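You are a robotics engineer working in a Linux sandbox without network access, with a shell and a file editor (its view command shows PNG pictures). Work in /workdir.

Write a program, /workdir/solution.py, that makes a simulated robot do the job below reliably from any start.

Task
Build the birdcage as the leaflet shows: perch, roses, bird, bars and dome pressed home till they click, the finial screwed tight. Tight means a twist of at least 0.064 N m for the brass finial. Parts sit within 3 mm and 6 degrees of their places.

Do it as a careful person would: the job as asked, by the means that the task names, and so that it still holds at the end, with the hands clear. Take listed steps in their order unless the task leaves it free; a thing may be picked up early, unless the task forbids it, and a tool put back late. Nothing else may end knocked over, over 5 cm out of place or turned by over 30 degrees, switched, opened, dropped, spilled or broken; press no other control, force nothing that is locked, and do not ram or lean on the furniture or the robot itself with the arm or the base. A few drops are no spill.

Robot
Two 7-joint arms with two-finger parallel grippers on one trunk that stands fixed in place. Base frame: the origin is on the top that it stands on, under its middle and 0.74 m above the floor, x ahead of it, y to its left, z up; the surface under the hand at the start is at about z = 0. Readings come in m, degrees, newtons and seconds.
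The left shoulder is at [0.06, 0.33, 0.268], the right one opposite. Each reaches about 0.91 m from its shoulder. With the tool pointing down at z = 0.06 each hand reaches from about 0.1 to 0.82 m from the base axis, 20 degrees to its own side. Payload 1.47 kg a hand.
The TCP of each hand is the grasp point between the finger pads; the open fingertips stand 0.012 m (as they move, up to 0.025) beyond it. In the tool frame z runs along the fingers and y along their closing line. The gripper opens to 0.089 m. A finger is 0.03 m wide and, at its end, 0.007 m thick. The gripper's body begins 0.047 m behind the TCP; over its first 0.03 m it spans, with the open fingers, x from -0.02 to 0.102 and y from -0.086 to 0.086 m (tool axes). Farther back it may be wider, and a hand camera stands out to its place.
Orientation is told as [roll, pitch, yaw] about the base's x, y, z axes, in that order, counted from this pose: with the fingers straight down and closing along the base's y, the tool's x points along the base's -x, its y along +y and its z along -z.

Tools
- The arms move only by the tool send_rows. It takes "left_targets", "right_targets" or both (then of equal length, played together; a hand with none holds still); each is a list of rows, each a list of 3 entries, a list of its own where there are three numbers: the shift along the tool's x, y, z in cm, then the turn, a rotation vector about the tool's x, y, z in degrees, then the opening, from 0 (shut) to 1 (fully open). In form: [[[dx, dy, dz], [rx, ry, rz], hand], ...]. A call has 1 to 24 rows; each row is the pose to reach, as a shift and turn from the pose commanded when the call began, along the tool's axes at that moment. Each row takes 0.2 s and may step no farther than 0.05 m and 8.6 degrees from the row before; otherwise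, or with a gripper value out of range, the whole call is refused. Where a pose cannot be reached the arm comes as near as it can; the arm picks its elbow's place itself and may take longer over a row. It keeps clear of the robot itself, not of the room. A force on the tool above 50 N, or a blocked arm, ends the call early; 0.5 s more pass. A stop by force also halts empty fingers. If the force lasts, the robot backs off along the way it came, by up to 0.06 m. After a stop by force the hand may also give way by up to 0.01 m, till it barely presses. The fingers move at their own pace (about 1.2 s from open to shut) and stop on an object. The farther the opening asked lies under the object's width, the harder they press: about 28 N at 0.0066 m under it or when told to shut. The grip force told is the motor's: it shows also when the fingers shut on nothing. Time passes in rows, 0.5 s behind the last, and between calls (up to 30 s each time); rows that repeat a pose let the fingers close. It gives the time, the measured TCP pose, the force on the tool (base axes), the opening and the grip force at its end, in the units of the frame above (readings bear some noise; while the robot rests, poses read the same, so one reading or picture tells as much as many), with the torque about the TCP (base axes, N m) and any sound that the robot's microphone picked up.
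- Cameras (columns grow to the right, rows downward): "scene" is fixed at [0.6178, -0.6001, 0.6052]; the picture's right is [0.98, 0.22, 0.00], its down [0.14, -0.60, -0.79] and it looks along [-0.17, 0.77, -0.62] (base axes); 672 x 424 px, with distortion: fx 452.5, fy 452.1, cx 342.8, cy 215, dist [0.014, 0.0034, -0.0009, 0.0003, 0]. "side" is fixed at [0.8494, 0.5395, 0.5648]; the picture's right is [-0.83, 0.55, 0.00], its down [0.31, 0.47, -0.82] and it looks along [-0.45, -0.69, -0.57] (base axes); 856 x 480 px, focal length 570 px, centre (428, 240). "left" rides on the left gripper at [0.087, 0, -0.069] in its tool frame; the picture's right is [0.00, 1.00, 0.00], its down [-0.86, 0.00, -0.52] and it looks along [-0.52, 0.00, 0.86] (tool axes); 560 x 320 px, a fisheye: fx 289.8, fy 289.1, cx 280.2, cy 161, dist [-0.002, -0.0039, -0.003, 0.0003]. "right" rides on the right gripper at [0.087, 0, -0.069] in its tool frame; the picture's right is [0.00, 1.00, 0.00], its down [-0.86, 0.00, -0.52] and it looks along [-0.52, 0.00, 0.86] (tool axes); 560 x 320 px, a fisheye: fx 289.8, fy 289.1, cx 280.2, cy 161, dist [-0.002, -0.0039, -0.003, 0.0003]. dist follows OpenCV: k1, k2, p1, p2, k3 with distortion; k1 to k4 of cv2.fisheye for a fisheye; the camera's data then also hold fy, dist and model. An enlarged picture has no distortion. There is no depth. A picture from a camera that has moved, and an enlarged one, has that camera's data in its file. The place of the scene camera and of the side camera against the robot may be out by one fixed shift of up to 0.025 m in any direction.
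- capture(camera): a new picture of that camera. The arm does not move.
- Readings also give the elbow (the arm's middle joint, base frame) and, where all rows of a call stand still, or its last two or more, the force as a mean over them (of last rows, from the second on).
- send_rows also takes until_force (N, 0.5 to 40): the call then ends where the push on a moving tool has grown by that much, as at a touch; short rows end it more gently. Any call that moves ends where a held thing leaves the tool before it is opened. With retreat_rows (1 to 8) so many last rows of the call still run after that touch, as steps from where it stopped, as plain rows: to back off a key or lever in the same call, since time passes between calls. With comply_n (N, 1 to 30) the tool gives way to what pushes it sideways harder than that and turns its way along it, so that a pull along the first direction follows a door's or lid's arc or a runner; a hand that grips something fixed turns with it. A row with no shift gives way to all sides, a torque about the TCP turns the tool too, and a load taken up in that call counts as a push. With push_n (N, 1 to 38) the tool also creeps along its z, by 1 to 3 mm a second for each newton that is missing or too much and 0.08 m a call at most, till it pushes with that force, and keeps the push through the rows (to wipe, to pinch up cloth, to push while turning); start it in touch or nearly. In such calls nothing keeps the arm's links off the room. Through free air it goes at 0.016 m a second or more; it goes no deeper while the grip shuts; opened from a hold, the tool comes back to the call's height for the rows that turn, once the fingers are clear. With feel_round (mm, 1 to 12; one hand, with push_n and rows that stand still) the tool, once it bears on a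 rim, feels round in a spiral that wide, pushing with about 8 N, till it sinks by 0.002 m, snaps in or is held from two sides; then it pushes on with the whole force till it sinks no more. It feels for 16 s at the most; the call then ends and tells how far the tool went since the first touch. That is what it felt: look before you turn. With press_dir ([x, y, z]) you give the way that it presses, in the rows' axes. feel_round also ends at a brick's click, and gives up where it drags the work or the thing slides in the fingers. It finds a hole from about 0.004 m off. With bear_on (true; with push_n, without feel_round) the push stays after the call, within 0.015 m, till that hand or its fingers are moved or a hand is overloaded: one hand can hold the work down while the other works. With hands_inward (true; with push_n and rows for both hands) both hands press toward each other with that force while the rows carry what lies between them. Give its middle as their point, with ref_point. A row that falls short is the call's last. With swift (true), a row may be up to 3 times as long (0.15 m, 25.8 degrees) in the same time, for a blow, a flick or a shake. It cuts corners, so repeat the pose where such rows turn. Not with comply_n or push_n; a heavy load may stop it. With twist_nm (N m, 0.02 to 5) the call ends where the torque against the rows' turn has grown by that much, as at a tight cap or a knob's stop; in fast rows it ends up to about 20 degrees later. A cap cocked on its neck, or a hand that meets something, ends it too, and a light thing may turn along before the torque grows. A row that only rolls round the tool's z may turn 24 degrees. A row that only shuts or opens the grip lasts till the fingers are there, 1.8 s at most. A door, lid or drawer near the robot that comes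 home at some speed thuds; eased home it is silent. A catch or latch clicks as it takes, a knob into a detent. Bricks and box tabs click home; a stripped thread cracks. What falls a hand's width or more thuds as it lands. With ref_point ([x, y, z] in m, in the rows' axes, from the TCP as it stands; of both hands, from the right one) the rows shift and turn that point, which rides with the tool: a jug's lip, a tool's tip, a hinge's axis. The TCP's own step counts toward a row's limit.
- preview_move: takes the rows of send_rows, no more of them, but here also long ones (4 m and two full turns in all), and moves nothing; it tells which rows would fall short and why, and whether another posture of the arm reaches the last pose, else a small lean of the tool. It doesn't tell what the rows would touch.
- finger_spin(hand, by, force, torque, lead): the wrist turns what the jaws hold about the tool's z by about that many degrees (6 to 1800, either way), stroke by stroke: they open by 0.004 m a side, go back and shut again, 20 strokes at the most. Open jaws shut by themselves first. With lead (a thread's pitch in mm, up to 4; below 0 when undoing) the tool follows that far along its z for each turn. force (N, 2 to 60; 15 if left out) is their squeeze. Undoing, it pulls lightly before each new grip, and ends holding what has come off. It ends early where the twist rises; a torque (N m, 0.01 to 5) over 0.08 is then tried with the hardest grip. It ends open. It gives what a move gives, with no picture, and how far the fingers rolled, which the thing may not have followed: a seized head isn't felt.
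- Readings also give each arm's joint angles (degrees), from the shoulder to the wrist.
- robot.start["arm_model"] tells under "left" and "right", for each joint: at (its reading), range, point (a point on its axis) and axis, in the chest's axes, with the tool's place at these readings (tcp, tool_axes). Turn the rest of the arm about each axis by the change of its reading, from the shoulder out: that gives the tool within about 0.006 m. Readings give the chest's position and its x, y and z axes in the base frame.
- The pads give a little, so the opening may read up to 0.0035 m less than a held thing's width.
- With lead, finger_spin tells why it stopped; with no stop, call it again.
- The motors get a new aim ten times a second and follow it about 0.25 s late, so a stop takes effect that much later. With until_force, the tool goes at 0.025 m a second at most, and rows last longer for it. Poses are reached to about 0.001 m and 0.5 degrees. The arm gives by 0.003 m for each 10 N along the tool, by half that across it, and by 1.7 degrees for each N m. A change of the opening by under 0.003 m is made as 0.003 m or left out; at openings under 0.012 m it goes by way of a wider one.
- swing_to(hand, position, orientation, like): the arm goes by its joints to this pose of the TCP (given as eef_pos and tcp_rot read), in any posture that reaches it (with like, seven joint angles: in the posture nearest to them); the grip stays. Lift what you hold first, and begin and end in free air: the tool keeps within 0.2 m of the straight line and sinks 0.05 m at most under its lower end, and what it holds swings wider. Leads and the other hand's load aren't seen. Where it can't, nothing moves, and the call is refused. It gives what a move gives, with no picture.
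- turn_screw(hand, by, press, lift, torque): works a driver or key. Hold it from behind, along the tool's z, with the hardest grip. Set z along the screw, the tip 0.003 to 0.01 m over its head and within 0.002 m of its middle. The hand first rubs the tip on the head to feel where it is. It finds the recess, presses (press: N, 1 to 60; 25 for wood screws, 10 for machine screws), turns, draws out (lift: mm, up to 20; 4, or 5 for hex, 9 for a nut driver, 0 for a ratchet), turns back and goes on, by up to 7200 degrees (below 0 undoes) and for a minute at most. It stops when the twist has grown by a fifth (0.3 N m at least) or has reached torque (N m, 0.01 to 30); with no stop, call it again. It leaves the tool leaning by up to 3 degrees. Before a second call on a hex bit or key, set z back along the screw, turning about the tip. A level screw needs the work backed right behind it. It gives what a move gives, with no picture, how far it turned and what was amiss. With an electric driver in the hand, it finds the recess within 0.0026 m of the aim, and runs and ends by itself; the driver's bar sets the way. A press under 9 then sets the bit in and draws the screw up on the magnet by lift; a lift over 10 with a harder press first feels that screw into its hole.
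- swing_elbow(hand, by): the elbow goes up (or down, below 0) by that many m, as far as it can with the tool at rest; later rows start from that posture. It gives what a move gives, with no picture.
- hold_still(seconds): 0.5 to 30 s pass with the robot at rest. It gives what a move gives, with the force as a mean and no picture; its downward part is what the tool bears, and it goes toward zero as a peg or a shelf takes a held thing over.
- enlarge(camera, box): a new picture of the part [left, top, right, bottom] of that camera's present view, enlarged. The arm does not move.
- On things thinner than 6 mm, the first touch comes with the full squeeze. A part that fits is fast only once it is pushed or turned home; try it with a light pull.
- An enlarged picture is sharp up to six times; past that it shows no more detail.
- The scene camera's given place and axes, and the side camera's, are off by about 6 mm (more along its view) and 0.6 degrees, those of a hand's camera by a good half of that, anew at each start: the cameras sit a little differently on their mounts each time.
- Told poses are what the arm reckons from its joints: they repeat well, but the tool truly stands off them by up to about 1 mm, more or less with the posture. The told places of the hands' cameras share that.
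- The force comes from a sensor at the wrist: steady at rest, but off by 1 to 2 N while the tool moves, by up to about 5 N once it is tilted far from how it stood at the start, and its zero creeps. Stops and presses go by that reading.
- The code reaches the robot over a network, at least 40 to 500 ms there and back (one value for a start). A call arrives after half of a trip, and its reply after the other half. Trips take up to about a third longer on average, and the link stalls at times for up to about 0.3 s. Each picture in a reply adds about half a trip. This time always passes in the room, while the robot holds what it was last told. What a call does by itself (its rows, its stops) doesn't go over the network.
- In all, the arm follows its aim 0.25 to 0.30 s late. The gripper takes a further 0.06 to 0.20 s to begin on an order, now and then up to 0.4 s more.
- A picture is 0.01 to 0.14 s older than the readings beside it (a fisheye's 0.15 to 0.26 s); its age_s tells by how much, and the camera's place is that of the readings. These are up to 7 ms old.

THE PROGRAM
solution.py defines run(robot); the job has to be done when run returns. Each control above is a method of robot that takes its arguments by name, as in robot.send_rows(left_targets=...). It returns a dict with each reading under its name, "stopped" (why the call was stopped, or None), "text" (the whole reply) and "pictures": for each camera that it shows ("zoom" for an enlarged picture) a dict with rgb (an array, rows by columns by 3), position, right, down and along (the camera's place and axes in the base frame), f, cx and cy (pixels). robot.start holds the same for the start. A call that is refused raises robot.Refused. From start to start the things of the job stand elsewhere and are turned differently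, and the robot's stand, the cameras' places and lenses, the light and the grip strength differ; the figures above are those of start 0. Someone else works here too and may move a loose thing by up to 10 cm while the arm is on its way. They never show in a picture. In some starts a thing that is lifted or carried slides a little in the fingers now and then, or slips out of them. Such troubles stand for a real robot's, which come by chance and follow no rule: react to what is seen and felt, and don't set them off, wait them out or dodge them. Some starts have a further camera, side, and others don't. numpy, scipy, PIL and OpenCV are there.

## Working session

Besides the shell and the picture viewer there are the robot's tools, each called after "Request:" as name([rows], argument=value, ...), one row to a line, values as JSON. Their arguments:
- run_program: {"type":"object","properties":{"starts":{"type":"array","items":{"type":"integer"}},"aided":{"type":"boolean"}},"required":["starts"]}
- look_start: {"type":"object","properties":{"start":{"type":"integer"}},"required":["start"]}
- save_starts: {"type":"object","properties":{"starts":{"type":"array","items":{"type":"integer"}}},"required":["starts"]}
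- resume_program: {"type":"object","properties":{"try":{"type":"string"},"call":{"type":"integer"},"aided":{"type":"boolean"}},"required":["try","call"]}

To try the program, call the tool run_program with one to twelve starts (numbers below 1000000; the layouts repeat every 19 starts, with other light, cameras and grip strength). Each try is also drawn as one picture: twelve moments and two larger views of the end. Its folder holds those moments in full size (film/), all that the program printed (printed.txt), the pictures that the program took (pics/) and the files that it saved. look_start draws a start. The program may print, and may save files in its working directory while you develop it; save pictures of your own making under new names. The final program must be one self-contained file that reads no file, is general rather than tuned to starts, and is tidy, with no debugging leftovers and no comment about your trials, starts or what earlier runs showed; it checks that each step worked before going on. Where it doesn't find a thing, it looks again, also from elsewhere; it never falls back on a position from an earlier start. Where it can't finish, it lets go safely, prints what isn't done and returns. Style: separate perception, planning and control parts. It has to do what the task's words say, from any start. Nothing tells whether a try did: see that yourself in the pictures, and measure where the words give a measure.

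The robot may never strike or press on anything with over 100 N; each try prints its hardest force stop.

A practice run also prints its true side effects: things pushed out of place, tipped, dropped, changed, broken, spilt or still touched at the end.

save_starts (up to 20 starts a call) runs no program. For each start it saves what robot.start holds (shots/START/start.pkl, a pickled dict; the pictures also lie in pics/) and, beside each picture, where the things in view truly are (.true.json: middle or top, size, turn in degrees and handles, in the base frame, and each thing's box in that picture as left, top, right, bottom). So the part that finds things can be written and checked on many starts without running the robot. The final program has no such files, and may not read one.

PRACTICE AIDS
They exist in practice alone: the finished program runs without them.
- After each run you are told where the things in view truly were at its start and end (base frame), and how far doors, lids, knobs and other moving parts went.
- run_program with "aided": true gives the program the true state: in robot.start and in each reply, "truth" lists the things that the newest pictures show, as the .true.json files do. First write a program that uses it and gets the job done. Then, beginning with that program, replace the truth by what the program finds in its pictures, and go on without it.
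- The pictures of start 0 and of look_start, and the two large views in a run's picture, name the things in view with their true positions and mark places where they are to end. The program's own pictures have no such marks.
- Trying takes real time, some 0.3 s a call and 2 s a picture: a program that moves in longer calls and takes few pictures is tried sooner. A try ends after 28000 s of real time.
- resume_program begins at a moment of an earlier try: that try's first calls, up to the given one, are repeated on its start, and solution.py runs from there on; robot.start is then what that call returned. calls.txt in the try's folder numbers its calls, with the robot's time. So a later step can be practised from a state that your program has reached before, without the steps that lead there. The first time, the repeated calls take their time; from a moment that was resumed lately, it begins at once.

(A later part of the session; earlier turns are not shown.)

```bash
cd /workdir; cat src/d_finding.py
```

```text
# ======================================================================================================
# Perception, part 2: finding the things on the table
# ======================================================================================================

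CELL = 2 * MM
TABLE = np.array([[0.18, -0.62], [0.66, 0.62]])      # the corners of the area that is searched
BUD, PETALS, CALYX = np.outer((8.5, 3, -1), Z) * MM  # the middles of a rose's parts
SEEN, SURE = 0.17, 0.35                              # scores from which on a thing is taken to be there


def area_round(point, radius):
    return np.array([point[:2] - radius, point[:2] + radius])


def cells_of(area):
    return np.stack(np.meshgrid(*(np.arange(low, high, CELL) for low, high in area.T), indexing='ij'), axis=-1)


def ground_map(views, colour, cells, height):
    """For each cell at this height, the share of the views that show this colour there; steep views count most."""
    points = np.insert(cells.reshape(-1, 2), 2, height, axis=1)
    coloured, seen = 0, 1e-9
    for view in views:
        pixels, rays = view.project(points), view.camera[:3, 3] - points
        weight = view.shows(pixels) * (rays[:, 2] ** 2 / (rays ** 2).sum(1)) ** 4
        coloured, seen = coloured + weight * looked_up(view.picture.coloured(colour), pixels), seen + weight
    return (coloured / seen).reshape(cells.shape[:2]).astype(np.float32)


def largest_patch(views, colour, area, height):
    """The places in the largest patch of this colour, with its gaps closed and its thin parts left out."""
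    cells = cells_of(area)
    mask = (ground_map(views, colour, cells, height) > 0.5).astype(np.uint8)
    for operation in (cv2.MORPH_CLOSE, cv2.MORPH_OPEN):
        mask = cv2.morphologyEx(mask, operation, np.ones((7, 7)))
    count, labels, sizes, _ = cv2.connectedComponentsWithStats(mask)
    return cells[labels == (1 + np.argmax(sizes[1:, cv2.CC_STAT_AREA]) if count > 1 else -1)]


def resting(kind, up, lift):
    """A pose in which the kind rests on a surface at height 0, with its middle over the origin."""
    rotation = axes(up, X + Z / 100).T
    middle, lowest = rotation @ kind.shape.middle, (kind.shape.cloud @ rotation[2]).min()
    return pose(rotation, (-middle[0], -middle[1], lift * MM - lowest))


@functools.lru_cache(maxsize=None)
def attitudes(kind):
    return [pose(turn(Z, angle)) @ resting(kind, up, lift) for up, lift in kind.rests
            for angle in np.arange(0, (kind.period or 1) if abs(up[2]) == 1 else 360, 7.5)]


def footprint(shape, place):
    """A filter for ground maps that gives 1 where the shape's plan is filled and all round it is empty."""
    half = int(shape.radius / CELL) + 5
    plan = np.zeros((2 * half + 1, 2 * half + 1), np.uint8)
    for solid in shape.solids:
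        hull = cv2.convexHull((carry(place, solid)[:, 1::-1] / CELL + half).astype(np.float32))
        cv2.fillConvexPoly(plan, np.round(hull * 16).astype(np.int32), 1, shift=4)
    margin = cv2.dilate(plan, np.ones((7, 7))) - cv2.dilate(plan, np.ones((3, 3)))
    return (plan / plan.sum() - 0.6 * margin / margin.sum()).astype(np.float32)


def colour_share(kind, place, views):
    """How much of what the views show of the kind's silhouette has the kind's colour."""
    masks = [view.silhouette(kind.shape.solids, place) > view.hidden for view in views]
    return (sum(view.picture.coloured(kind.colour)[mask].sum() for view, mask in zip(views, masks))
            / max(sum(mask.sum() for mask in masks), 1))


def edge_share(shape, place, view, reach):
    _, pixels, normals = joined(outline(shape, place, view))
    size = view.pixel_size(carry(place, shape.middle))
    return best_shift(view, pixels, normals, reach, size)[1] if len(pixels) >= 10 else 0.0


def telling(kind):
    """The shape by which a kind is known. A bar's shaft is like any stripe, so only an eighth of it counts."""
    return kind.shape if kind is not bar else BAR.partly(
        lambda points: (np.hypot(*points.T[:2]) > 3.15 * MM) | (np.abs(points[:, 2] - 49 * MM) > 58 * MM)
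        | (np.arange(len(points)) % 8 == 0))


def slidings(place):
    """The poses of a bar on the same line as this one, either way round."""
    return [place @ pose(turn(X, flip), BAR.middle + shift * MM * Z) @ pose(position=-BAR.middle)
            for flip in (0, 180) for shift in range(-42, 43, 6)]


def tumbled(kind, point, floor, views):
    """Poses near a point, in any attitude, in which the kind best covers its colour; found by trial and selection."""
    cell, chance = kind.shape.radius / 14, np.random.default_rng(0)
    cloud, grid = thinned(np.vstack(kind.shape.solids), cell) - kind.shape.middle, np.mgrid[-24:25, -24:25].reshape(2, -1).T
    planes = [axes(point - view.camera[:3, 3], X)[:, :2] for view in views]
    gains = [np.where(looked_up(view.picture.coloured(kind.colour), pixels), 1, -1.0 * view.shows(pixels))
             for view, plane in zip(views, planes) for pixels in [view.project(point + cell * grid @ plane.T)]]

    def gained(points, plane, gain):
        covered = np.zeros((len(points), len(grid)), bool)
        np.put_along_axis(covered, np.int32(np.clip(points @ np.float32(plane / cell) + 24.5, 0, 48)) @ np.int32([49, 1]), True, axis=1)
        return covered @ np.float32(gain)

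    turns, shifts = Rotation.from_quat(chance.normal(size=(300, 4))), np.zeros((300, 3))
    for stray, kept in zip(np.geomspace(1, 0.15, 14), np.geomspace(150, 12, 14).astype(int)):
        strays = chance.normal(size=(len(turns), 12, 6)) * spread(5, 20) * stray * (np.arange(12) > 0)[:, None]
        turns = Rotation.from_rotvec(strays[..., 3:].reshape(-1, 3)) * turns[np.repeat(np.arange(len(turns)), 12)]
        shifts = (shifts[:, None] + strays[..., :3]).reshape(-1, 3)
        points = np.float32(cloud) @ np.float32(turns.inv().as_matrix()) + np.float32(shifts[:, None])
        sunk = np.maximum(floor - point[2] - points[..., 2].min(1), 0) / cell
        suits = (sum(gained(points, *pair) for pair in zip(planes, gains)) - 5 * sunk ** 2).reshape(-1, 12)
        best = (12 * np.arange(len(suits)) + suits.argmax(1))[np.argsort(-suits.max(1))[:kept]]
        turns, shifts = turns[best], shifts[best]
    return [pose(turned, point + shift) @ pose(position=-kind.shape.middle) for turned, shift in zip(turns.as_matrix(), shifts)]


def leeway_of(kind, place):
    """How far a resting thing may be off a guess; one that stands upright hardly leans."""
    height, tilt = (0.3, 0.2) if kind in (plinth, stand) else (1, 0.5 if place[2, 2] > 0.999 else 5)
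    return spread((5, 5, height), (tilt, tilt, 6))


def sharpest(views, points):
    """For each place of a camera, the view that shows these points best."""
    best = {}
    for view in sorted(views, key=lambda view: -view.pixel_size(points[0])):
        share, place = view.picture.contains(view.project(points)).mean(), tuple(np.round(view.camera[:3, 3], 2))
        if share > (0.9 if place in best else 0.4):
            best[place] = view
    return list(best.values())


def distinct(things):
    """The things that fit well enough, best first, and without those that share their room with a better one."""
    def same(thing, other):
        apart = np.linalg.norm(thing.middle - other.middle)
        return apart < 0.015 or (apart < 2 * thing.kind.shape.radius
                                 and np.mean(cKDTree(other.cloud).query(thing.cloud)[0] < 2 * MM) > 0.3)

    kept = []
    for thing in sorted(things, key=lambda thing: -thing.score):
        if thing.score > SEEN and not any(same(thing, other) for other in kept):
            kept.append(thing)
    return kept


def fit_held(load, views):
    """Fits a thing in the fingers to views from all round it: first as a whole, then by the peg that has to enter."""
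    shape, peg = load.kind.shape, -load.kind.peg / 2 * Z
    foot = shape.partly(lambda points: points[:, 2] < 0.5 * MM)
    first = fit(foot if load.kind is rose else shape, load.place, views, spread(3, 5), 8 * MM, camera_leeway=spread(1, 0.1))
    if load.kind is finial:
        return first
    views = [replace(view, camera=view.camera @ first.camera_error) for view in views]
    return fit(foot, first.place, views, spread(1, 0.3), 1.5 * MM, carry(first.place, peg), spread(0.3, 0.01))


def rose_marks(view, point):
    """A rose near a point shows its bud or its calyx: which, at what pixel, and the hull round its petals; or None."""
    size, (column, row) = view.pixel_size(point), view.project(point)[0]
    rows, columns = np.ogrid[:len(view.hidden), :len(view.hidden[0])]
    near = (view.hidden == 0) & (np.hypot(columns - column, rows - row) < 0.03 / size)
    mauve, green = (view.picture.coloured(colour) & near for colour in rose.colour.split())
    lightness, red, yellow = np.moveaxis(view.picture.smooth, 2, 0)

    def peak(image):
        return np.unravel_index(np.argmax(cv2.GaussianBlur(np.float32(image), (0, 0), 3 * MM / size)), image.shape)

    def patch(mask, pixel):
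        labels = cv2.connectedComponents(np.uint8(cv2.GaussianBlur(np.float32(mask), (0, 0), 1.2 * MM / size) > 0.08))[1]
        return mask & (labels == labels[pixel]) & (np.hypot(columns - pixel[1], rows - pixel[0]) < 0.022 / size)

    def hull(mask):
        return np.float32(cv2.convexHull(cv2.findNonZero(np.uint8(mask))))

    mark, pixel = BUD, peak((red - yellow) / (lightness + 10) * mauve)
    petals = patch(mauve, pixel)
    flower = patch(mauve | green, peak(green))
    if min((flower & mauve).sum(), (flower & green).sum() / 2) * size ** 2 > 60 * MM ** 2:
        within = cv2.fillConvexPoly(np.zeros_like(view.hidden), np.int32(hull(flower & mauve)), 1) > 0
        if (green & within).sum() > 0.25 * (mauve & within).sum():
            mark, pixel, petals = CALYX, peak(green & within), flower
    in_sight = view.shows(np.vstack([(column, row), pixel[::-1] + circle(6 * MM / size, 0, 12)[:, :2]])).all()
    if petals.sum() * size ** 2 < 60 * MM ** 2 or not in_sight:
        return None
    return mark, np.array(pixel[::-1]), hull(petals)


def centre_of(hull):
    moments = cv2.moments(hull)
    return np.array([moments['m10'], moments['m01']]) / max(moments['m00'], 1)


def overlap(hull, other):
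    """The area that two hulls share when they are laid centre on centre, over that which they cover together."""
    scale = 60 / np.ptp(other, axis=0).max()
    masks = [cv2.fillConvexPoly(np.zeros((160, 160), np.uint8), np.int32((corners - centre_of(corners)) * scale + 80), 1)
             for corners in (hull, other)]
    return np.sum(masks[0] & masks[1]) / np.sum(masks[0] | masks[1])


def fit_rose(guesses, views):
    """A rose's ragged edge tells little; it is placed, from the best of these guesses, by its marks and its hull."""
    middle = carry(guesses[0], ROSE.middle)
    sightings = [(view, *marks) for view in views for marks in [rose_marks(view, middle)] if marks]
    sightings = [sighting for sighting in sightings if sighting[0].pixel_size(middle) < MM] or sightings

    def fitted(guess):
        slopes, misses, overlaps = [np.diag([0.02, 0.02, 0.5])], [ORIGIN], []
        for view, mark, marked, hull in sightings:
            facing = angle_between(view.camera[:3, 3] - middle, guess[:3, :3] @ (mark - PETALS)) < 100
            expected = cv2.convexHull(np.float32(view.project(carry(guess, ROSE.solids[-1] if mark is BUD else ROSE.cloud))))
            overlaps.append(facing * overlap(hull, expected))
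            whole = min(1.1 * cv2.contourArea(hull) / cv2.contourArea(expected), 1) ** 6
            for point, pixel, weight in zip(carry(guess, (mark, PETALS)), (marked, centre_of(hull)), (1, whole)):
                slopes.append(weight * axes(view.ray(pixel), X + Y)[:, :2].T)
                misses.append(slopes[-1] @ (view.camera[:3, 3] - point))
        shift, (squares,) = np.linalg.lstsq(np.vstack(slopes), np.concatenate(misses))[:2]
        likeness = np.exp(-squares / len(sightings) / (3 * MM) ** 2) * np.mean(overlaps) ** 2
        return Thing(rose, shifted(guess, shift), likeness)

    return max(map(fitted, guesses), key=lambda thing: thing.score) if sightings else Thing(rose, guesses[0])


class Scene:
    """What is known of the table: the board, the leaflet, the loose things and what is built so far."""

    def __init__(self):
        self.table = TABLE                    # the corners of the part of that area that is table
        self.board = pose(), np.zeros(2)      # its pose, and half its size
        self.leaflet = (0, 0), 0, 0           # the line of its foot (x by y), and its least and greatest y
        self.known = False                    # whether the things are still thought to be where they were seen
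        self.loose = []
        self.plinth = None
        self.built = []                       # the fitted things, with their places told in the plinth's frame

    def cage(self):
        if self.plinth is None:
            return []
        return [self.plinth] + [Thing(thing.kind, self.plinth.place @ thing.place) for thing in self.built]

    def things(self, *besides):
        """All the things but these things and those of these kinds."""
        return [thing for thing in self.cage() + self.loose if thing not in besides and thing.kind not in besides]

    def of_kind(self, kind):
        return [thing for thing in self.loose if thing.kind is kind]

    def beyond_board(self, spots):
        """How far outside the board's edge these places (x, y) lie."""
        place, half = self.board
        return (np.abs((spots - place[:2, 3]) @ place[:2, :2]) - half).max(-1)

    def surface(self, spots):
        return BOARD_HEIGHT * (self.beyond_board(spots) < 0)

    def on_plinth(self, spots):
        return np.linalg.norm(spots - self.plinth.place[:2, 3], axis=-1) < 0.06

    def support(self, spots):
        """The height of what things rest on at these places (x, y)."""
        return np.maximum(self.surface(spots), PLINTH_TOP * self.on_plinth(spots) if self.plinth else 0)

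    def rests_at(self, kind, spot):
        return [shifted(place, (*spot, self.support(spot))) for place in attitudes(kind)]

    def unsunk(self, kind, place):
        """This pose, raised if the kind would reach below the surface there."""
        cloud = carry(place, kind.shape.cloud)
        return shifted(place, max(np.max(BOARD_HEIGHT * (self.beyond_board(cloud[:, :2]) < -6 * MM) - cloud[:, 2]), 0) * Z)

    def settled(self, place):
        """The pose in which a bar that lies about so comes to rest, across an edge if there is one."""
        middle, level = carry(place, BAR.middle), unit(place[:3, 2] * (1, 1, 0))
        tilted = [pose(axes(level + slope * Z, Z), middle) @ pose(position=-BAR.middle) for slope in np.linspace(-0.4, 0.4, 41)]
        rises = [np.max(self.support(cloud[:, :2]) - cloud[:, 2]) for cloud in (carry(place, BAR.cloud) for place in tilted)]
        return shifted(tilted[np.argmin(rises)], min(rises) * Z)

    def behind_leaflet(self, spots, margin=0.0):
        """How far behind the leaflet's foot these places (x, y) lie; 0 before it and beside it."""
        foot, low, high = self.leaflet
        x, y = np.moveaxis(spots, -1, 0)
        return np.maximum(np.polyval(foot, y) - x, 0) * (y > low - margin) * (y < high + margin)

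    def screened(self, view, kind, point, others):
        """The view, with what stands between the camera and a thing at this point hidden; round a rose, all other roses."""
        towards = point - view.camera[:3, 3]
        for thing in others:
            if np.linalg.norm(np.cross(thing.middle - point, unit(towards))) < thing.kind.shape.radius + 0.07:
                depth = np.inf if thing.kind is kind is rose else np.linalg.norm(towards) - 6 * MM
                view = view.behind(thing.kind.shape.solids, thing.place, 0.5 * MM, depth)
        return view

    def read_fixtures(self, views):
        mint, pink = largest_patch(views, 'mint', TABLE, 0), largest_patch(views, 'pink', TABLE, BOARD_HEIGHT)
        if len(mint):
            self.table = np.percentile(mint, (0.3, 99.7), axis=0)
        if len(pink):
            centre, size, angle = cv2.minAreaRect(pink.astype(np.float32))
            self.board = pose(turn(Z, angle), (*centre, 0)), np.array(size) / 2 + 7 * MM
        white = largest_patch(views, 'white', np.array([[TABLE[0, 0], -0.45], [0.32, 0.45]]), 0)
        if len(white):
            x, y = np.array([(white[white[:, 1] == y, 0].max() + CELL / 2, y) for y in np.unique(white[:, 1])]).T
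            foot = theilslopes(x, y, method='joint')[:2]
            self.leaflet = foot, *np.percentile(y[np.abs(np.polyval(foot, y) - x) < 0.01], (0, 100))

    def misleading(self, colour, cells):
        """Where the floor, the leaflet or the board's rim may have this colour."""
        wrong = self.behind_leaflet(cells, 0.05) > 0.012
        if colour in ('wood', 'brass', 'white'):
            wrong |= np.any((cells < self.table[0] + 0.01) | (cells > self.table[1] - 0.01), axis=-1)
        if colour == 'white':
            wrong |= (self.behind_leaflet(cells - (0.005, 0)) > 0) | (np.abs(self.beyond_board(cells) + 0.005) < 0.0055)
        return wrong

    def candidates(self, kind, views, area, most):
        """Groups of poses: one group for each of the spots where the colours best suit the kind."""
        places, cells = attitudes(kind), cells_of(area)
        height = self.surface(cells).ravel() + 6 * MM if kind is bar else PLINTH_TOP if kind.colour == 'mint' else 20 * MM
        share = ground_map(views, kind.colour, cells, height) * ~self.misleading(kind.colour, cells)
        suits = np.zeros((len(places), *share.shape), np.float16)
        for suit, place in zip(suits, places):
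            suit[:] = cv2.filter2D(share, -1, footprint(kind.shape, place), borderType=cv2.BORDER_CONSTANT)
        best, apart = suits.max(0), int(0.9 * kind.shape.radius / CELL) + 2
        for _ in range(most):
            peak = np.array(np.unravel_index(np.argmax(best), best.shape))
            if best[tuple(peak)] < 0.25:
                return
            low, high = np.maximum(peak - 4, 0), peak + 5
            near = suits[:, low[0]:high[0], low[1]:high[1]]
            group = []
            for index in np.argsort(-near.max((1, 2)))[:48]:
                spot = area[0] + CELL * (low + np.unravel_index(np.argmax(near[index]), near.shape[1:]))
                group.append(shifted(places[index], (*spot, self.surface(spot) if kind is plinth else self.support(spot))))
            yield group
            low = np.maximum(peak - apart, 0)
            best[low[0]:peak[0] + apart, low[1]:peak[1] + apart] = 0

    def lying_rose(self, spot, views):
        """The rose near a spot, in one of its rests or, if that suits the views much better, leaning on something."""
        best = fit_rose(self.rests_at(rose, spot), views)
        if best.score < 0.6 and len(views) > 1:
            tilts = [resting(rose, turn(Y, tilt) @ Z, 0) for tilt in range(15, 180, 15)]
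            foot = (*best.middle[:2], self.support(best.middle[:2]))
            leaning = fit_rose([pose(turn(Z, yaw), foot) @ place for place in tilts for yaw in range(0, 360, 15)], views)
            best = leaning if leaning.score > best.score + 0.12 else best
        return best

    def best_fit(self, kind, places, views, others):
        """The thing of this kind, fitted from the likeliest of these poses, that the views bear out best."""
        middle, shape = carry(places[0], kind.shape.middle), telling(kind)
        views = [self.screened(view, kind, middle, others) for view in sharpest(views, carry(places[0], kind.shape.cloud))]
        views.sort(key=lambda view: view.pixel_size(middle) * (1 if view.shows(view.project(middle))[0] else 3))
        views = views[:1 if kind is plinth else 3]
        if not views:
            return Thing(kind, places[0])
        if kind is rose:
            return self.lying_rose(middle[:2], views)

        def likeliest(places, reach):
            return sorted(places, key=lambda place: -sum(edge_share(shape, place, view, reach) for view in views[:2]))

        def fitted(places, reach, leeway=None):
            result = max((fit(shape, place, views, leeway_of(kind, place) if leeway is None else leeway, reach) for place in places),
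                         key=lambda fit: fit.score)
            return Thing(kind, result.place, result.score)

        places = likeliest(places, 8 * MM) if len(places) > 3 else places
        best = fitted(places[:3] + [place for place in places[3:] if place[2, 2] > 0.99][:1], 8 * MM)
        if kind is bar and abs(best.place[2, 2]) < 0.9:
            slid = likeliest(slidings(best.place), 3 * MM)[:2]
            best = fitted([best.place, *slid, self.settled(slid[0])], 8 * MM)
        if kind in (bird, finial, perch) and best.score < 0.6 and min(len(places), len(views)) > 1:
            if colour_share(kind, best.place, views) > 0.3:
                leaning = fitted(tumbled(kind, middle, self.support(middle[:2]), views), 3 * MM, spread(3, 10))
                best = leaning if leaning.score > best.score + 0.1 else best
        best = max(best, fitted([best.place], 2 * MM), key=lambda thing: thing.score)
        coloured = colour_share(kind, best.place, views) * (1 - self.misleading(kind.colour, best.cloud[:, :2]).mean())
        return Thing(kind, self.unsunk(kind, best.place), best.score * coloured)

    def find(self, kind, views, area, wanted, others, guesses=(), enough=SURE):
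        """Up to so many things of this kind that the views show in the area, besides the other things."""
        found = distinct([self.best_fit(kind, [guess], views, others) for guess in guesses])
        sure = [thing for thing in found if thing.score > enough]
        if len(sure) < wanted:
            free = views
            for thing in others + sure:
                if thing.kind.colour == kind.colour:
                    free = [view.behind(thing.kind.shape.solids, thing.place) for view in free]
            groups = self.candidates(kind, free, area, wanted - len(sure) + 2)
            found = distinct(found + [self.best_fit(kind, group, views, others + sure) for group in groups])
        return found[:wanted]

    def read_things(self, views, missing, due):
        """Finds the stands and so many loose parts of each kind anew; the part that is due may have fallen into its seat."""
        stands = self.find(stand, views, TABLE, stand.count, self.cage()) + [
            thing for thing in self.of_kind(stand) if thing.score > SURE]
        stands = [thing for thing in distinct(stands) if not self.on_plinth(thing.middle[:2])]
        seats = [pose(position=thing.place[:3, 3]) for thing in stands]
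        earlier, self.loose = self.loose + [Thing(due.kind, shifted(self.plinth.place @ due.place, 2 * MM * Z))], []
        for kind in (ring, dome, bird, rose, finial, perch, bar):
            guesses = [thing.place for thing in earlier if thing.kind is kind] + (seats if kind in (perch, bar) else [])
            if missing[kind]:
                self.loose += self.find(kind, views, TABLE, missing[kind], self.things(), guesses)
        lying = [thing.cloud for thing in self.of_kind(perch) + self.of_kind(finial) if abs(thing.place[2, 2]) < 0.9]
        self.loose += [thing for thing in stands
                       if all(np.linalg.norm((cloud - thing.middle)[:, :2], axis=1).min() > 4 * MM for cloud in lying)]

    def cage_turned(self, place, views, step):
        """The plinth's pose, turned about its axis to where the free holes and the coloured parts show best."""
        seats = [thing.place[:3, 3] / MM for thing in self.built]
        free = [hole for hole in PLINTH_HOLES if not any(np.allclose(hole[0], seat) for seat in seats)]
        holes = [Shape(PLINTH_BODY, [hole], True) for hole in free]

        def likeness(turned):
            return (sum(edge_share(hole, turned, view, 1.5 * MM) for hole in holes for view in views) / len(views)
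                    + sum(3 * colour_share(thing.kind, turned @ thing.place, views)
                          for thing in self.built if thing.kind in (rose, bird)))

        return max((place @ pose(turn(Z, angle)) for angle in range(0, 360, step)), key=likeness)

    def read_plinth(self, views):
        """Finds the plinth by its rim and its turn by what is on it, and tells whether it is there."""
        found = self.best_fit(plinth, [self.plinth.place], views, self.cage()[1:]) if self.plinth else None
        if found is None or found.score < SURE:
            found = next(iter(self.find(plinth, views, TABLE, 1, [])), None)
        if found is None or found.score < 0.25:
            return False
        view = min(sharpest(views, found.cloud), key=lambda view: view.pixel_size(found.middle))
        start = pose(axes(Z, (self.plinth or found).place[:3, 0]), (*found.place[:2, 3], PLINTH_TOP))
        place = fit(PLINTH, start, [view], spread((5, 5, 0.01), 0.01), 8 * MM).place
        self.plinth = Thing(plinth, self.cage_turned(place, [view], 3), found.score)
        return True

    def find_again(self, thing, view):
        """Looks for a loose thing round its place in a close view, and tells whether it is there."""
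        found = self.find(thing.kind, [view], area_round(thing.middle, 0.03), 1, self.things(thing), [thing.place], 0.6)
        if found:
            thing.place, thing.score = found[0].place, found[0].score
        return bool(found) or self.refit(thing, [view], 0.6)      # a hand's shadow can take a thing's colour away

    def refit(self, thing, views, enough=0.3):
        """Sets a loose thing's place by close views, and tells whether the last of them bears that out."""
        views = [self.screened(view, thing.kind, thing.middle, self.things(thing)) for view in views]
        if thing.kind is rose:
            found = self.lying_rose(thing.middle[:2], views[-3:])
            there = found.score > enough and rose_marks(views[-1], thing.middle) is not None
            thing.place = self.unsunk(rose, found.place) if there else thing.place
            return there
        shape = thing.kind.shape
        place = fit(telling(thing.kind), thing.place, views[-3:], leeway_of(thing.kind, thing.place), 5 * MM).place
        result = fit(shape, place, views[-1:], spread((1, 1, 0.1), 0.1), 2 * MM)
        if result.score > enough:
            thing.place = self.unsunk(thing.kind, result.place)
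        return result.score > enough

    def refit_cage(self, views, host):
        """Sets the plinth's place by close views of a host, and tells whether they bear that out."""
        place = self.plinth.place
        top = carry(place, host.cloud)[:, 2].max()
        for thing in self.things():
            if np.linalg.norm(thing.middle - self.plinth.middle) < 0.2 and thing.cloud[:, 2].max() > top + 3 * MM:
                views = [view.behind(thing.kind.shape.solids, thing.place) for view in views]
        result = fit(host, place, views, spread((4, 4, 1), (0.2, 0.2, 4)), 8 * MM)
        note('sight', result.score, twist_to(place, result.place) / spread(1, 1), views=views, shape=host, place=result.place)
        if result.score > 0.5:
            self.plinth.place = result.place
        return result.score > 0.5
```

```bash
cd /workdir; cat src/e_planning.py
```

```text
# ======================================================================================================
# Planning, part 1: the arms, the room they have, and the ways to hold each part
# ======================================================================================================

NO_WAY = float('inf')
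GOOD_ENOUGH = 0.25        # a search doesn't go on for a saving as small as this
ROUGH = 45                # the cost of having to move a part before it can be taken properly
STAND_OFF = 45 * MM       # a hand comes in straight along its fingers from this far
EASY_POSTURES = np.radians([(50, 0, -25, 100, 0, 75, 0), (80, 0, -55, 100, 0, 75, 0), (20, 0, 5, 100, 0, 75, 0)])
LINK_RADIUS = 0.05
REARMOST = -0.13          # the x behind which no link goes: the robot stands with its back to a wall


class Arm:
    """The kinematics of one arm; side is 1 for the left one and -1 for the right one."""

    def __init__(self, model, chest, side):
        self.side = side
        self.zero = np.radians(model['at'])
        self.low, self.high = np.radians(model['range']).T + np.radians([[6], [-6]])
        self.points, self.axes = carry(chest, model['point']), np.array(model['axis']) @ chest[:3, :3].T
        self.tool = chest @ pose(axes(model['tool_axes'][2], np.array(model['tool_axes'][0])), model['tcp'])
        self.shoulder = self.points[1]
        self.roll_sense = np.sign(self.axes[6] @ self.tool[:3, 2])

    def forward(self, joints):
        """The tool's pose, and a point on each joint's axis and that axis."""
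        rotation, shift, points, directions = np.eye(3), ORIGIN, np.zeros((7, 3)), np.zeros((7, 3))
        for index, turned in enumerate(joints - self.zero):
            points[index], directions[index] = rotation @ self.points[index] + shift, rotation @ self.axes[index]
            rotation = rotation @ cv2.Rodrigues(self.axes[index] * turned)[0]
            shift = points[index] - rotation @ self.points[index]
        return pose(rotation, shift) @ self.tool, points, directions

    def solve(self, tool, joints, wrap=False):
        """Joint angles near the given ones that reach this pose, or None; with wrap the wrist may roll right round."""
        for _ in range(40):
            reached, points, directions = self.forward(joints)
            error = twist_to(reached, tool) * (1, 1, 1, 0.3, 0.3, 0.3)
            size = np.linalg.norm(error)
            if size < 0.3 * MM:
                return joints if self.low[6] <= joints[6] <= self.high[6] else None
            slopes = np.vstack([np.cross(directions, reached[:3, 3] - points).T, 0.3 * directions.T])
            joints = joints + slopes.T @ np.linalg.solve(slopes @ slopes.T + 1e-4 * np.eye(6), error * min(1, 0.15 / size))
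            roll = (joints[6] + np.pi) % (2 * np.pi) - np.pi if wrap else joints[6]
            joints = np.r_[np.clip(joints, self.low, self.high)[:6], roll]
        return None

    def rolled_towards(self, tool, joints):
        """These joint angles, with the last one set to bring the tool's x axis nearest to that of the pose."""
        wanted = self.forward(joints)[0][:3, :3].T @ tool[:3, 0]
        return np.r_[joints[:6], joints[6] + self.roll_sense * np.radians(bearing(wanted))]

    def balls(self, joints):
        """The centres of balls that together make up the arm's links."""
        tool, points, directions = self.forward(joints)
        shoulder, wrist = points[1] - self.side * 0.085 * directions[1], points[5] + self.side * 0.045 * directions[5]
        corners = [shoulder, points[3], wrist, points[5], backed(tool, 0.2)[:3, 3]]
        return np.vstack([np.linspace(a, b, count) for a, b, count in zip(corners, corners[1:], (6, 6, 2, 3))])

    def strain(self, joints):
        room = np.minimum(joints - self.low, self.high - joints)
        return 0.3 * np.sum((joints - EASY_POSTURES[0]) ** 2 * (1, 1, 1, 1, 1, 1, 0.1)) + np.sum(np.maximum(0.3 - room, 0)) * 5


def box_gap(opening, points, most=0.03):
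    """The least distance, up to most, between the gripper and points that are told in the tool's frame."""
    points = np.column_stack([points[:, 0], np.abs(points[:, 1]), points[:, 2]])
    for low, high in np.delete(gripper_boxes(opening), np.s_[4:8], axis=0):
        near = points[(points[:, 2] > low[2] - most) & (points[:, 2] < high[2] + most) & (points[:, 1] < high[1] + most)]
        outside = np.maximum(np.maximum(low - near, near - high), 0)
        most = min(most, np.sqrt(np.einsum('ij,ij->i', outside, outside).min(initial=1)))
    return most


def crowding(gap, wanted=12 * MM):
    """The cost of passing this near to something."""
    return max(wanted / gap - 1, 0) if gap > wanted / 16 else NO_WAY


class Room:
    """What a hand has to keep clear of: the surfaces, the leaflet, the things and further points."""

    def __init__(self, scene, besides=(), further=()):
        self.scene = scene
        foot, low, high = scene.leaflet
        leaflet = block((0, low, 0), (0, high, LEAFLET_HEIGHT), 6 * MM)
        leaflet[:, 0] = np.polyval(foot, leaflet[:, 1]) - leaflet[:, 2] / LEAFLET_SLOPE
        clouds = [thing.cloud for thing in scene.things(*besides)]
        self.cloud = thinned(np.vstack([leaflet, *clouds, *further]), 2.5 * MM)
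        self.tree = cKDTree(self.cloud)

    def height(self, points):
        """How far the lowest of these points is above the table or the board."""
        return np.min(points[:, 2] - self.scene.surface(points[:, :2]))

    def floor_gap(self, tool, opening):
        return self.height(carry(tool, np.vstack(gripper_solids(opening))))

    def gripper_gap(self, tool, opening):
        local = carry(inverse(tool), self.cloud)
        return box_gap(opening, local[(local[:, 2] < 0.06) & (np.abs(local[:, 1]) < 0.12) & (np.abs(local[:, 0]) < 0.15)])

    def squeeze(self, tool, *openings):
        """The cost of the tightness in which a gripper comes in to a pose and works there with these openings."""
        if min(self.floor_gap(tool, opening) for opening in openings) < 1.2 * MM:
            return NO_WAY
        cost = crowding(min(self.gripper_gap(tool, opening) for opening in openings))
        for distance in (0.02, STAND_OFF) if cost < NO_WAY else ():
            cost = max(cost, crowding(self.gripper_gap(backed(tool, distance), max(openings))))
        return cost

    def gap(self, points, most=0.1):
        return min(self.tree.query(points, distance_upper_bound=most)[0].min(), most)

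    def links_gap(self, arm, joints):
        balls = arm.balls(joints)
        return min(self.gap(balls), self.height(balls), balls[:, 0].min() - REARMOST) - LINK_RADIUS

    def sight_cost(self, point, camera):
        """The cost of the things that stand in the way of looking at a point."""
        way = np.linspace(point, camera, 40)
        return 3 * max(0.0, 1 - self.gap(way[way[:, 2] > point[2] + 0.018]) / 0.012)


@dataclass(frozen=True, eq=False)
class Grasp:
    tool: np.ndarray      # the tool's pose in the frame of the part
    width: float
    cost: float
    fits: bool            # whether the part can be fitted when it is held so
    rough: bool = False   # whether it is only good for moving the part to a free spot


def pinches(point, approach, closing, width, overlaps, offsets=(0,), cost=0.0, fits=False):
    """Grasps with the fingertips so many mm past a point and the fingers' middle so many mm beside it.

    The first overlap and the first offset are the best ones. The camera may be on either side.
    """
    approach = unit(approach)
    across = unit(np.cross(closing, approach))
    for (i, overlap), (j, offset), side in itertools.product(enumerate(overlaps), enumerate(offsets), (1, -1)):
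        centre = (np.array(point) + overlap * approach + offset * across) * MM - fingertips(width * MM) * approach
        yield Grasp(pose(axes(approach, side * across), centre), width * MM, cost + 0.5 * i + 0.4 * j, fits)


def leaning(point, width, overlaps, offsets, leans, cost=0.0):
    """Grasps across a part's z axis from its +x side, leaning by these angles towards its top."""
    return [grasp for lean in leans
            for grasp in pinches(point, turn(Y, -lean) @ -X, Y, width, overlaps, offsets, cost + abs(lean) / 40)]


def rolled(grasps, angles):
    return [replace(grasp, tool=pose(turn(Z, angle)) @ grasp.tool) for grasp in grasps for angle in angles]


TAIL = turn(Y, -32)
GRASPS = {
    perch: [*pinches((0, 0, 37), -Z, Y, 14, (14,), (0, 6), fits=True),
            *leaning((0, 0, 1.4), 18, (6, 3.5), (-6, 0, -11, 6, 11), (0, 15, -15, 30, -30)),
            *leaning((0, 0, -5), 8, (6, 4), (-12,), (0,), cost=2)],
    rose: [*pinches((0, 0, 6), -Z, Y, 31.7, (7, 6), (0, 4, 7, 9), fits=True),
           *(grasp for lean, offsets in ((8, (0, 5, -5, 9)), (16, (5, 9)))
             for grasp in pinches((0, 0, 6), turn(Y, lean) @ -Z, Y, 31.7, (7,), offsets, lean / 8, True)),
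           *pinches((0, 0, 6), -Z, Y, 31.7, (4.3,), (0, 4, 7), 15, True),
           *pinches((0, 0, -6), Z, Y, 3.8, (3.5,), (0, 6, 11))],
    bird: [*pinches((3, 0, 14.5), -Z, Y, 22, (5.5,), (0, -6, 6), fits=True),
           *rolled(leaning((0, 0, -5), 3.8, (7, 4), (-12.3,), (0,)), range(0, 360, 15)),
           *(grasp for side in (1, -1) for lean in (0, 20, -20) for grasp in pinches(
               (20, 0, 20) + 6 * TAIL[:, 0], TAIL @ turn(Z, lean) @ (side * Y), side * TAIL[:, 2], 4, (5,), (-12.5,), 3))],
    bar: [*pinches((0, 0, 96), -Z, Y, 12, (10,), fits=True),
          *(grasp for z, width, outward, cost in ((48, 6, 0, 0), (35, 6, 0, 0.4), (60, 6, 0, 0.8), (70, 6, 0, 1.2),
                                                  (24, 6, 0, 1.2), (2, 10, -9, 4), (96, 12, 9, 4))
            for lean, overlap, offset, extra in ((0, 3.5, outward, 0), (0, 2, outward, 6), (20, 2, -10.5, 5), (-20, 2, 10.5, 5),
                                                 (35, 2.3, -12.6, 5), (-35, 2.3, 12.6, 5))
            for grasp in leaning((0, 0, z), width, (overlap,), (offset,), (lean,), cost + extra))],
    ring: [*pinches((50.6, 0, 4.5), -Z, X, 19.8, (3.5,), fits=True)],
    dome: [*pinches((0, 0, 56), -Z, Y, 22, (5,), (0, 6), fits=True), *pinches((42.5, 0, 0), Z, X, 10.9, (2.5,)),
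           *rolled(leaning((40, 0, 24), 3.2, (6,), (0,), (0, 20), cost=2), [22.5])],
    finial: [*pinches((0, 0, 7.5), -Z, Y, 24, (3.5,), fits=True),
             *leaning((0, 0, 7.5), 24, (4,), (0, 8, -8), range(-75, 76, 15))],
}


def rough_grasps(thing):
    """Pinches from all sides in which the pads meet a thing at points that lie about opposite each other."""
    height = thing.middle[2] - thing.cloud[:, 2].min()
    for yaw, lean in itertools.product(range(0, 360, 15), (0, 15, -15, 30, -30, 45, 60)):
        frame = pose(turn(Z, yaw) @ turn(Y, lean) @ FINGERS_DOWN, thing.middle)
        cloud, rise = carry(inverse(frame), thing.cloud), frame[2, 0]
        offsets = np.arange(cloud[:, 0].min() - 9 * MM, cloud[:, 0].max() + 12 * MM, 6 * MM)
        for offset, clearance in itertools.product(offsets, (1.6 * MM, 6 * MM, 13 * MM)):
            tips = (height - clearance + offset * rise - 16 * MM * abs(rise)) / -frame[2, 2]
            pinched = cloud[(np.abs(cloud[:, 0] - offset) < 15 * MM) & (cloud[:, 2] < tips)]
            if len(pinched) < 10:
                continue
            low, high = pinched[:, 1].min(), pinched[:, 1].max()
            touches = np.array([pinched[np.abs(pinched[:, 1] - side) < 0.5 * MM].mean(0) for side in (low, high)])
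            askew = np.linalg.norm((touches[1] - touches[0])[::2]) / (high - low + 4 * MM)
            inside = min(tips - touches[:, 2].max(), 15 * MM - np.abs(touches[:, 0] - offset).max())
            if high - low < 0.07 and askew < 0.4 and inside > 1.5 * MM:
                tool = frame @ pose(position=(offset, (low + high) / 2, tips - fingertips(high - low)))
                cost = ROUGH + 15 * askew + 15 * MM / inside + 100 * abs(touches[:, 0].mean())
                cost += 20 * (thing.kind is rose and high - low < 0.027)      # its petals hold only across the rim
                yield Grasp(inverse(thing.place) @ tool, round(high - low, 3), cost, False, True)


# ======================================================================================================
# Planning, part 2: choosing hands, grasps, places and routes
# ======================================================================================================

@dataclass
class Pick:
    hand: 'Hand'
    grasp: Grasp
    tool: np.ndarray
    opening: float        # of the fingers while they come in


def cheapest(options, *further):
    """The least cost among (cost, option) pairs and its option, or None. Further costs are added as they are needed."""
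    queue = [(cost, index, 0, option) for index, (cost, option) in enumerate(options) if cost < NO_WAY]
    heapq.heapify(queue)
    while queue:
        cost, index, done, option = heapq.heappop(queue)
        if done == len(further):
            return cost + done * GOOD_ENOUGH, option
        cost += further[done](option) - GOOD_ENOUGH
        if cost < NO_WAY:
            heapq.heappush(queue, (cost, index, done + 1, option))
    return NO_WAY, None


def tilt_cost(tool):
    return (angle_between(tool[:3, 2], -Z) / 30) ** 2


def camera_aimed(hand, point, distance, along, fingers):
    """The tool pose at which a hand's camera looks along a direction at a point, with the fingers to one side."""
    down = axes(along, fingers)[:, 0]
    return pose(axes(along, np.cross(down, along)), point - distance * unit(along)) @ inverse(hand.eye)


@functools.lru_cache(maxsize=None)
def meeting_spots(side):
    """Costs and poses for a handover: z points from the giver to the taker, x halfway between their fingers."""
    return [(5 * height + (abs(yaw) + abs(lean)) / 60, pose(turn(Z, yaw) @ turn(Y, lean) @ axes(-side * Y, -Z), (0.46, 0, height)))
            for height, yaw, lean in itertools.product((0.1, 0.17, 0.28), (0, 30, -30), (0, -25))]


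class Planner:
    def __init__(self, scene, hands):
        self.scene, self.hands = scene, hands
        self.in_vain = []     # the poses from which parts were to be taken and were not

    def other(self, hand):
        return self.hands[self.hands[0] is hand]

    def rest(self, hand):
        side = hand.arm.side
        return fingers_down((0.42, self.scene.board[0][1, 3] + 0.42 * side, 0.3), 120 * side)

    def room_for(self, hand):
        """The room that a hand has, with the other one where it now is."""
        other = self.other(hand)
        links = other.arm.balls(other.joints)[6:, None] + ellipsoid(ORIGIN, LINK_RADIUS, count=60)
        further = [links.reshape(-1, 3), carry(other.pose, np.vstack(gripper_solids(other.opening)))]
        if other.load:
            further.append(carry(other.pose, other.load.cloud))
        return Room(self.scene, further=further)

    def posture(self, hand, tool, room):
        """The cost of reaching a pose and the joint angles for it."""
        best = NO_WAY, None
        for easy in EASY_POSTURES:
            joints = hand.arm.solve(tool, hand.arm.rolled_towards(tool, easy), wrap=True)
            if joints is not None:
                cramp = crowding(room.links_gap(hand.arm, joints), 15 * MM)
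                best = min(best, (hand.arm.strain(joints) + cramp, joints), key=lambda pair: pair[0])
                if cramp == 0:
                    break
        return best

    def stance(self, hand, tool, room, watched=None):
        """The cost of the posture in which a hand comes in to a pose, with a point in sight."""
        strain, joints = self.posture(hand, backed(tool, STAND_OFF), room)
        if joints is None or hand.arm.solve(tool, joints) is None:
            return NO_WAY
        return strain + (0 if watched is None else room.sight_cost(watched, (backed(tool, STAND_OFF) @ hand.eye)[:3, 3]))

    def viewpoint(self, hand, thing, unlike=None):
        """A pose from which a hand's camera sees a thing well, from another side than from the pose unlike."""
        room, point = Room(self.scene, [thing]), thing.middle
        options = [(2 * rise + (0 if unlike is None else 3 * max(0, heading(yaw) @ -unlike[:3, 0] - 0.2)),
                    fingers_down((*point[:2], thing.cloud[:, 2].max() + rise), yaw))
                   for rise in (0.11, 0.16, 0.23) for yaw in range(0, 360, 30)]
        return cheapest(options, lambda tool: room.sight_cost(point, (tool @ hand.eye)[:3, 3]),
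                        lambda tool: crowding(room.gripper_gap(tool, hand.opening), 0.03),
                        lambda tool: self.posture(hand, tool, room)[0])[1]

    def seating(self, hand, kind, grip, goal, width):
        """The cost of fitting a part that has the pose grip in a hand, and the tool's pose for it."""
        room, tools = Room(self.scene, [plinth]), [place @ inverse(grip) for place in kind.alike(goal)]
        clearance = carry(tools[0], np.vstack(gripper_solids(width)))[:, 2].min() - PLINTH_TOP
        return cheapest([(tilt_cost(tool) + crowding(clearance + kind.peg - kind.entry, 6 * MM), tool) for tool in tools],
                        lambda tool: room.squeeze(tool, width + 6 * MM), lambda tool: self.stance(hand, tool, room, goal[:3, 3]))

    def picking(self, thing, sequel):
        """The least cost of picking a thing up and going on from there, and the Pick for it."""
        best = self.best_pick(thing, thing.kind.alike(thing.place), GRASPS[thing.kind], sequel)
        if best[0] > ROUGH + 15 and thing.kind not in (bar, ring, dome):
            return min(best, self.best_pick(thing, [thing.place], rough_grasps(thing), lambda *_: 0), key=lambda pair: pair[0])
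        return best

    def best_pick(self, thing, places, grasps, sequel):
        room, options = Room(self.scene, [thing]), []
        for place, grasp in itertools.product(places, grasps):
            tool = place @ grasp.tool
            if tool[2, 2] < -0.3:
                cost = grasp.cost + tilt_cost(tool) + 8 * tool[2, 1] ** 2 + (0 if grasp.fits else 12)
                cost += 4 * sum(np.linalg.norm(twist_to(tried, tool) / spread(10, 25)) < 1 for tried in self.in_vain)
                options += [(cost + extra + max(0, -8 * hand.arm.side * tool[1, 3]),
                             Pick(hand, grasp, tool, round(grasp.width + 2 * slack * MM, 4)))
                            for hand in self.hands for slack, extra in ((6, 0), (4, 0.5), (2.5, 1.5))]
        return cheapest(options, lambda pick: room.squeeze(pick.tool, pick.grasp.width, pick.opening),
                        lambda pick: self.stance(pick.hand, pick.tool, room, thing.middle),
                        lambda pick: sequel(pick.hand, pick.grasp))

    def sequel(self, kind, goal):
        """A function that tells the cost of getting a part to its goal once a hand holds it by a grasp."""
        @functools.lru_cache(maxsize=None)
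        def cost_of(hand, grasp):
            grip = inverse(grasp.tool)
            if grasp.fits:
                return self.seating(hand, kind, grip, goal, grasp.width)[0]
            cost = self.handover(hand, kind, grip, grasp.width)[0] / 3
            return cost if cost < NO_WAY else 20 + self.setting_down(hand, kind, grip, grasp.width)[0]

        return cost_of

    def choosing(self, kind, sequel):
        """Of the loose things of a kind, the one that is in the way or else easiest to take, and the Pick for it if there is one."""
        things = self.scene.of_kind(kind)
        in_the_way = [thing for thing in things if thing.score > SURE and self.scene.on_plinth(thing.cloud[:, :2]).any()]
        picks = [(*self.picking(thing, sequel), thing) for thing in in_the_way or things]
        _, pick, thing = min(picks, default=(NO_WAY, None, None),
                             key=lambda option: min(option[0], 99) - 5 * option[2].score + 50 * (option[2].score < SURE))
        return thing, pick

    def still_good(self, pick, tool, thing):
        """Whether a Pick can be made with the tool at this pose in place of the planned one."""
        return (np.linalg.norm(twist_to(pick.tool, tool) / spread(8, 16)) < 1
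                and Room(self.scene, [thing]).squeeze(shifted(tool, 1.5 * MM * Z), pick.grasp.width, pick.opening) < NO_WAY)

    def withdrawal(self, hand):
        """The pose to which a hand draws back with what it has just grasped: along its fingers, or else out sideways."""
        room = Room(self.scene)
        ways = [-STAND_OFF * hand.aim[:3, 2]] + [length * (heading(yaw) + 0.2 * Z) for length in (0.04, 0.09) for yaw in range(0, 360, 10)]

        def rubbing(way):
            path = [*np.linspace(8 * MM * unit(way), way, 12), *(way + np.outer(np.linspace(0.01, 0.12, 8), Z))]
            gaps = np.array([self.gap_at(hand, shifted(hand.aim, shift), room) for shift in path])
            return np.sum(np.maximum(1 - gaps / (3 * MM), 0))

        return shifted(hand.aim, cheapest([(min(index, 1), way) for index, way in enumerate(ways)], rubbing)[1])

    def sighting(self, hand, tool):
        """Two poses from which a hand's camera sees the cage from different sides, the last being the given one."""
        room = Room(self.scene)
        pivot = pose(position=carry(tool, hand.load.place[:3, 3]))
        options = [(abs(abs(roll) - 90) / 30 + 30 * lift, shifted(pivot, lift * Z) @ pose(turn(Z, roll)) @ inverse(pivot) @ tool)
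                   for roll in (90, -90, 60, -60, 120, -120) for lift in (0, 0.03, 0.07)]
        _, other = cheapest(options, lambda post: crowding(self.gap_at(hand, post, room), 0.02) + self.posture(hand, post, room)[0])
        return [other, tool]

    def handover(self, giver, kind, grip, opening):
        """The cost of handing a part over, and the giver's pose for it and the other hand's Pick."""
        taker, room, options = self.other(giver), Room(self.scene), []
        giver_cloud = np.vstack(gripper_solids(opening))
        for place, grasp in itertools.product(kind.alike(grip, 45), [grasp for grasp in GRASPS[kind] if grasp.fits]):
            local, spread_to = place @ grasp.tool, round(grasp.width + 12 * MM, 4)
            cramp = crowding(box_gap(spread_to, carry(inverse(local), giver_cloud), 6 * MM), 6 * MM)
            if cramp < NO_WAY:
                meeting = inverse(pose(axes(Z - local[:3, 2], Z + local[:3, 2] + X / 100), place[:3, 3]))
                for cost, spot in meeting_spots(giver.arm.side):
                    options.append((grasp.cost + cramp + cost, (spot @ meeting, Pick(taker, grasp, spot @ meeting @ local, spread_to))))
        return cheapest(options, lambda option: crowding(room.gap(carry(option[0] @ grip, kind.shape.cloud)), 0.03),
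                        lambda option: room.squeeze(option[0], opening + 12 * MM) + room.squeeze(option[1].tool, option[1].opening),
                        lambda option: self.stance(giver, option[0], room) + self.stance(taker, option[1].tool, room))

    def free_spots(self, room, count=6):
        """The places on the board that lie farthest from everything."""
        spots = cells_of(TABLE)[::5, ::5].reshape(-1, 2)
        spots = spots[(self.scene.beyond_board(spots) < -0.04) & (np.abs(spots[:, 1]) < 0.3)]
        free = room.tree.query(np.insert(spots, 2, 0.03, axis=1))[0] + 0.1 * spots[:, 0]
        for _ in range(count):
            spot = spots[np.argmax(free)]
            free[np.linalg.norm(spots - spot, axis=1) < 0.08] = 0
            yield np.r_[spot, BOARD_HEIGHT]

    def setting_down(self, hand, kind, grip, opening):
        """The cost of setting a part down in a free spot, upright if may be (the bird with its peg up), and its pose there."""
        room, options, handy = Room(self.scene), [], -Z if kind is bird else Z
        for spot, (up, lift) in itertools.product(self.free_spots(room), kind.rests):
            rest = resting(kind, up, 0)
            for place in kind.alike(rest) if lift == 0 else ():
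                for yaw in range(0, 360, 30) if (place @ inverse(grip))[2, 2] < -0.3 and abs(up[2]) < 1 else (0,):
                    there = pose(turn(Z, yaw), spot) @ place
                    options.append((angle_between(up, handy) / 5 + tilt_cost(there @ inverse(grip)), there))

        def regrasp_cost(place):
            return NO_WAY if self.best_pick(Thing(kind, place), kind.alike(place), GRASPS[kind], lambda *_: 0)[1] is None else 0

        return cheapest(options, lambda place: room.squeeze(shifted(place @ inverse(grip), 4 * MM * Z), opening, opening + 8 * MM),
                        lambda place: self.stance(hand, place @ inverse(grip), room), regrasp_cost)

    def lowering(self, hand):
        """A pose over a free spot from which a hand can go straight down till its load touches."""
        room = Room(self.scene)
        options = [(rank + abs(yaw - 130) / 100, fingers_down(spot + 0.2 * Z, yaw * hand.arm.side))
                   for rank, spot in enumerate(self.free_spots(room)) for yaw in range(-50, 310, 30)]
        return cheapest(options, lambda tool: room.squeeze(shifted(tool, -0.17 * Z), hand.opening + 10 * MM),
                        lambda tool: self.posture(hand, tool, room)[0] + self.stance(hand, shifted(tool, -0.17 * Z), room))[1]

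    def tamping(self, hand, thing):
        """The pose at which a hand's shut fingers bear on the top of a fitted thing."""
        over = fingers_down((thing.kind.shape.cloud[:, 2].max() + fingertips(0)) * Z, 0)
        return self.seating(hand, thing.kind, inverse(over), thing.place, 0)[1]

    def gauging(self, hand):
        """Three poses in which a hand shows the foot of its load to the other one's camera, and that hand's pose."""
        room, watcher, side = Room(self.scene), self.other(hand), hand.arm.side
        foot = carry(hand.load.place, -hand.load.kind.peg / 2 * Z)
        options = []
        for x, y, height, yaw in itertools.product((0.47, 0.52, 0.42), (0, 0.08, -0.08), (0.09, 0.15, 0.24, 0.3), (0, 20, -20)):
            point, lean = np.array([x, y, height]), turn(Z, yaw) @ turn(X, -25 * side)
            shown = [pose(lean @ turn(Z, side * roll) @ FINGERS_DOWN, point) @ pose(position=-foot[2] * Z) for roll in (40, 140, 240)]
            options.append((4 * height + 3 * abs(y) + abs(yaw) / 60,
                            (point, shown, camera_aimed(watcher, point, 0.2, lean @ (side * Y), Z))))

        def view_cost(option):
            point, along = option[0], (option[2] @ watcher.eye)[:3, 2]
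            behind = np.linspace(point - 0.2 * along, point + along * (point[2] - BOARD_HEIGHT) / -along[2], 50)
            return min(crowding(room.gap(behind), 0.025), 2) + crowding(room.gap(point[None]), 0.04)

        def poses(option):
            return [(watcher, option[2])] + [(hand, tool) for tool in option[1]]

        return cheapest(options, view_cost,
                        lambda option: sum(crowding(room.gripper_gap(tool, who.opening), 0.025) for who, tool in poses(option)),
                        lambda option: sum(self.posture(who, tool, room)[0] for who, tool in poses(option)) / 2)[1]

    def gap_at(self, hand, tool, room):
        """The least gap round a hand and its load at a pose."""
        gaps = [room.gripper_gap(tool, hand.opening), room.floor_gap(tool, hand.opening)]
        if hand.load:
            cloud = carry(tool, hand.load.cloud)
            gaps += [room.gap(cloud, 0.03), room.height(cloud)]
        return min(gaps)

    def passable(self, hand, start, end, room):
        """Whether the arm, the gripper and the load keep clear of everything on a swing between two postures.

        The tool may go as even turns of the joints take it, in a straight line, or anywhere between the two.
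        """
        count = int(np.abs((end - start) * (3, 3, 3, 3, 2, 2, 1)).max() / 0.1) + 2
        first, last = (hand.arm.forward(joints)[0][:3, 3] for joints in (start, end))
        for joints, straight in zip(np.linspace(start, end, count), np.linspace(first, last, count)):
            tool = hand.arm.forward(joints)[0]
            aside = straight - tool[:3, 3]
            shifts = np.linspace(ORIGIN, aside, int(np.linalg.norm(aside) / 0.02 + 1.8))
            margin = 15 * MM + 0.1 * min(np.linalg.norm(straight - first), np.linalg.norm(straight - last), 0.1)
            if room.links_gap(hand.arm, joints) < MM or any(self.gap_at(hand, shifted(tool, shift), room) < margin
                                                            for shift in shifts):
                return False
        return True

    def lifts(self, hand, tool, room):
        """The heights above a pose to and from which a hand can go straight."""
        least = min(self.gap_at(hand, tool, room), 8 * MM) - MM
        free = itertools.takewhile(lambda lift: self.gap_at(hand, shifted(tool, lift * Z), room) > least,
                                   np.arange(17) * 15 * MM)
        return list(free)[::3]

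    def routes(self, hand, tool):
        """Ways to a pose, shortest first: a pose straight above the hand, one above the aim, and a posture for that."""
        room, here = self.room_for(hand), hand.aim
        starts = {rise: hand.arm.solve(shifted(here, rise * Z), hand.joints) for rise in self.lifts(hand, here, room)}
        ends = {drop: self.posture(hand, shifted(tool, drop * Z), room)[1] for drop in self.lifts(hand, tool, room)}
        for rise, drop in sorted(itertools.product(starts, ends), key=sum):
            start, end = starts[rise], ends[drop]
            if start is not None and end is not None and self.passable(hand, start, end, room):
                yield shifted(here, rise * Z), shifted(tool, drop * Z), end
```

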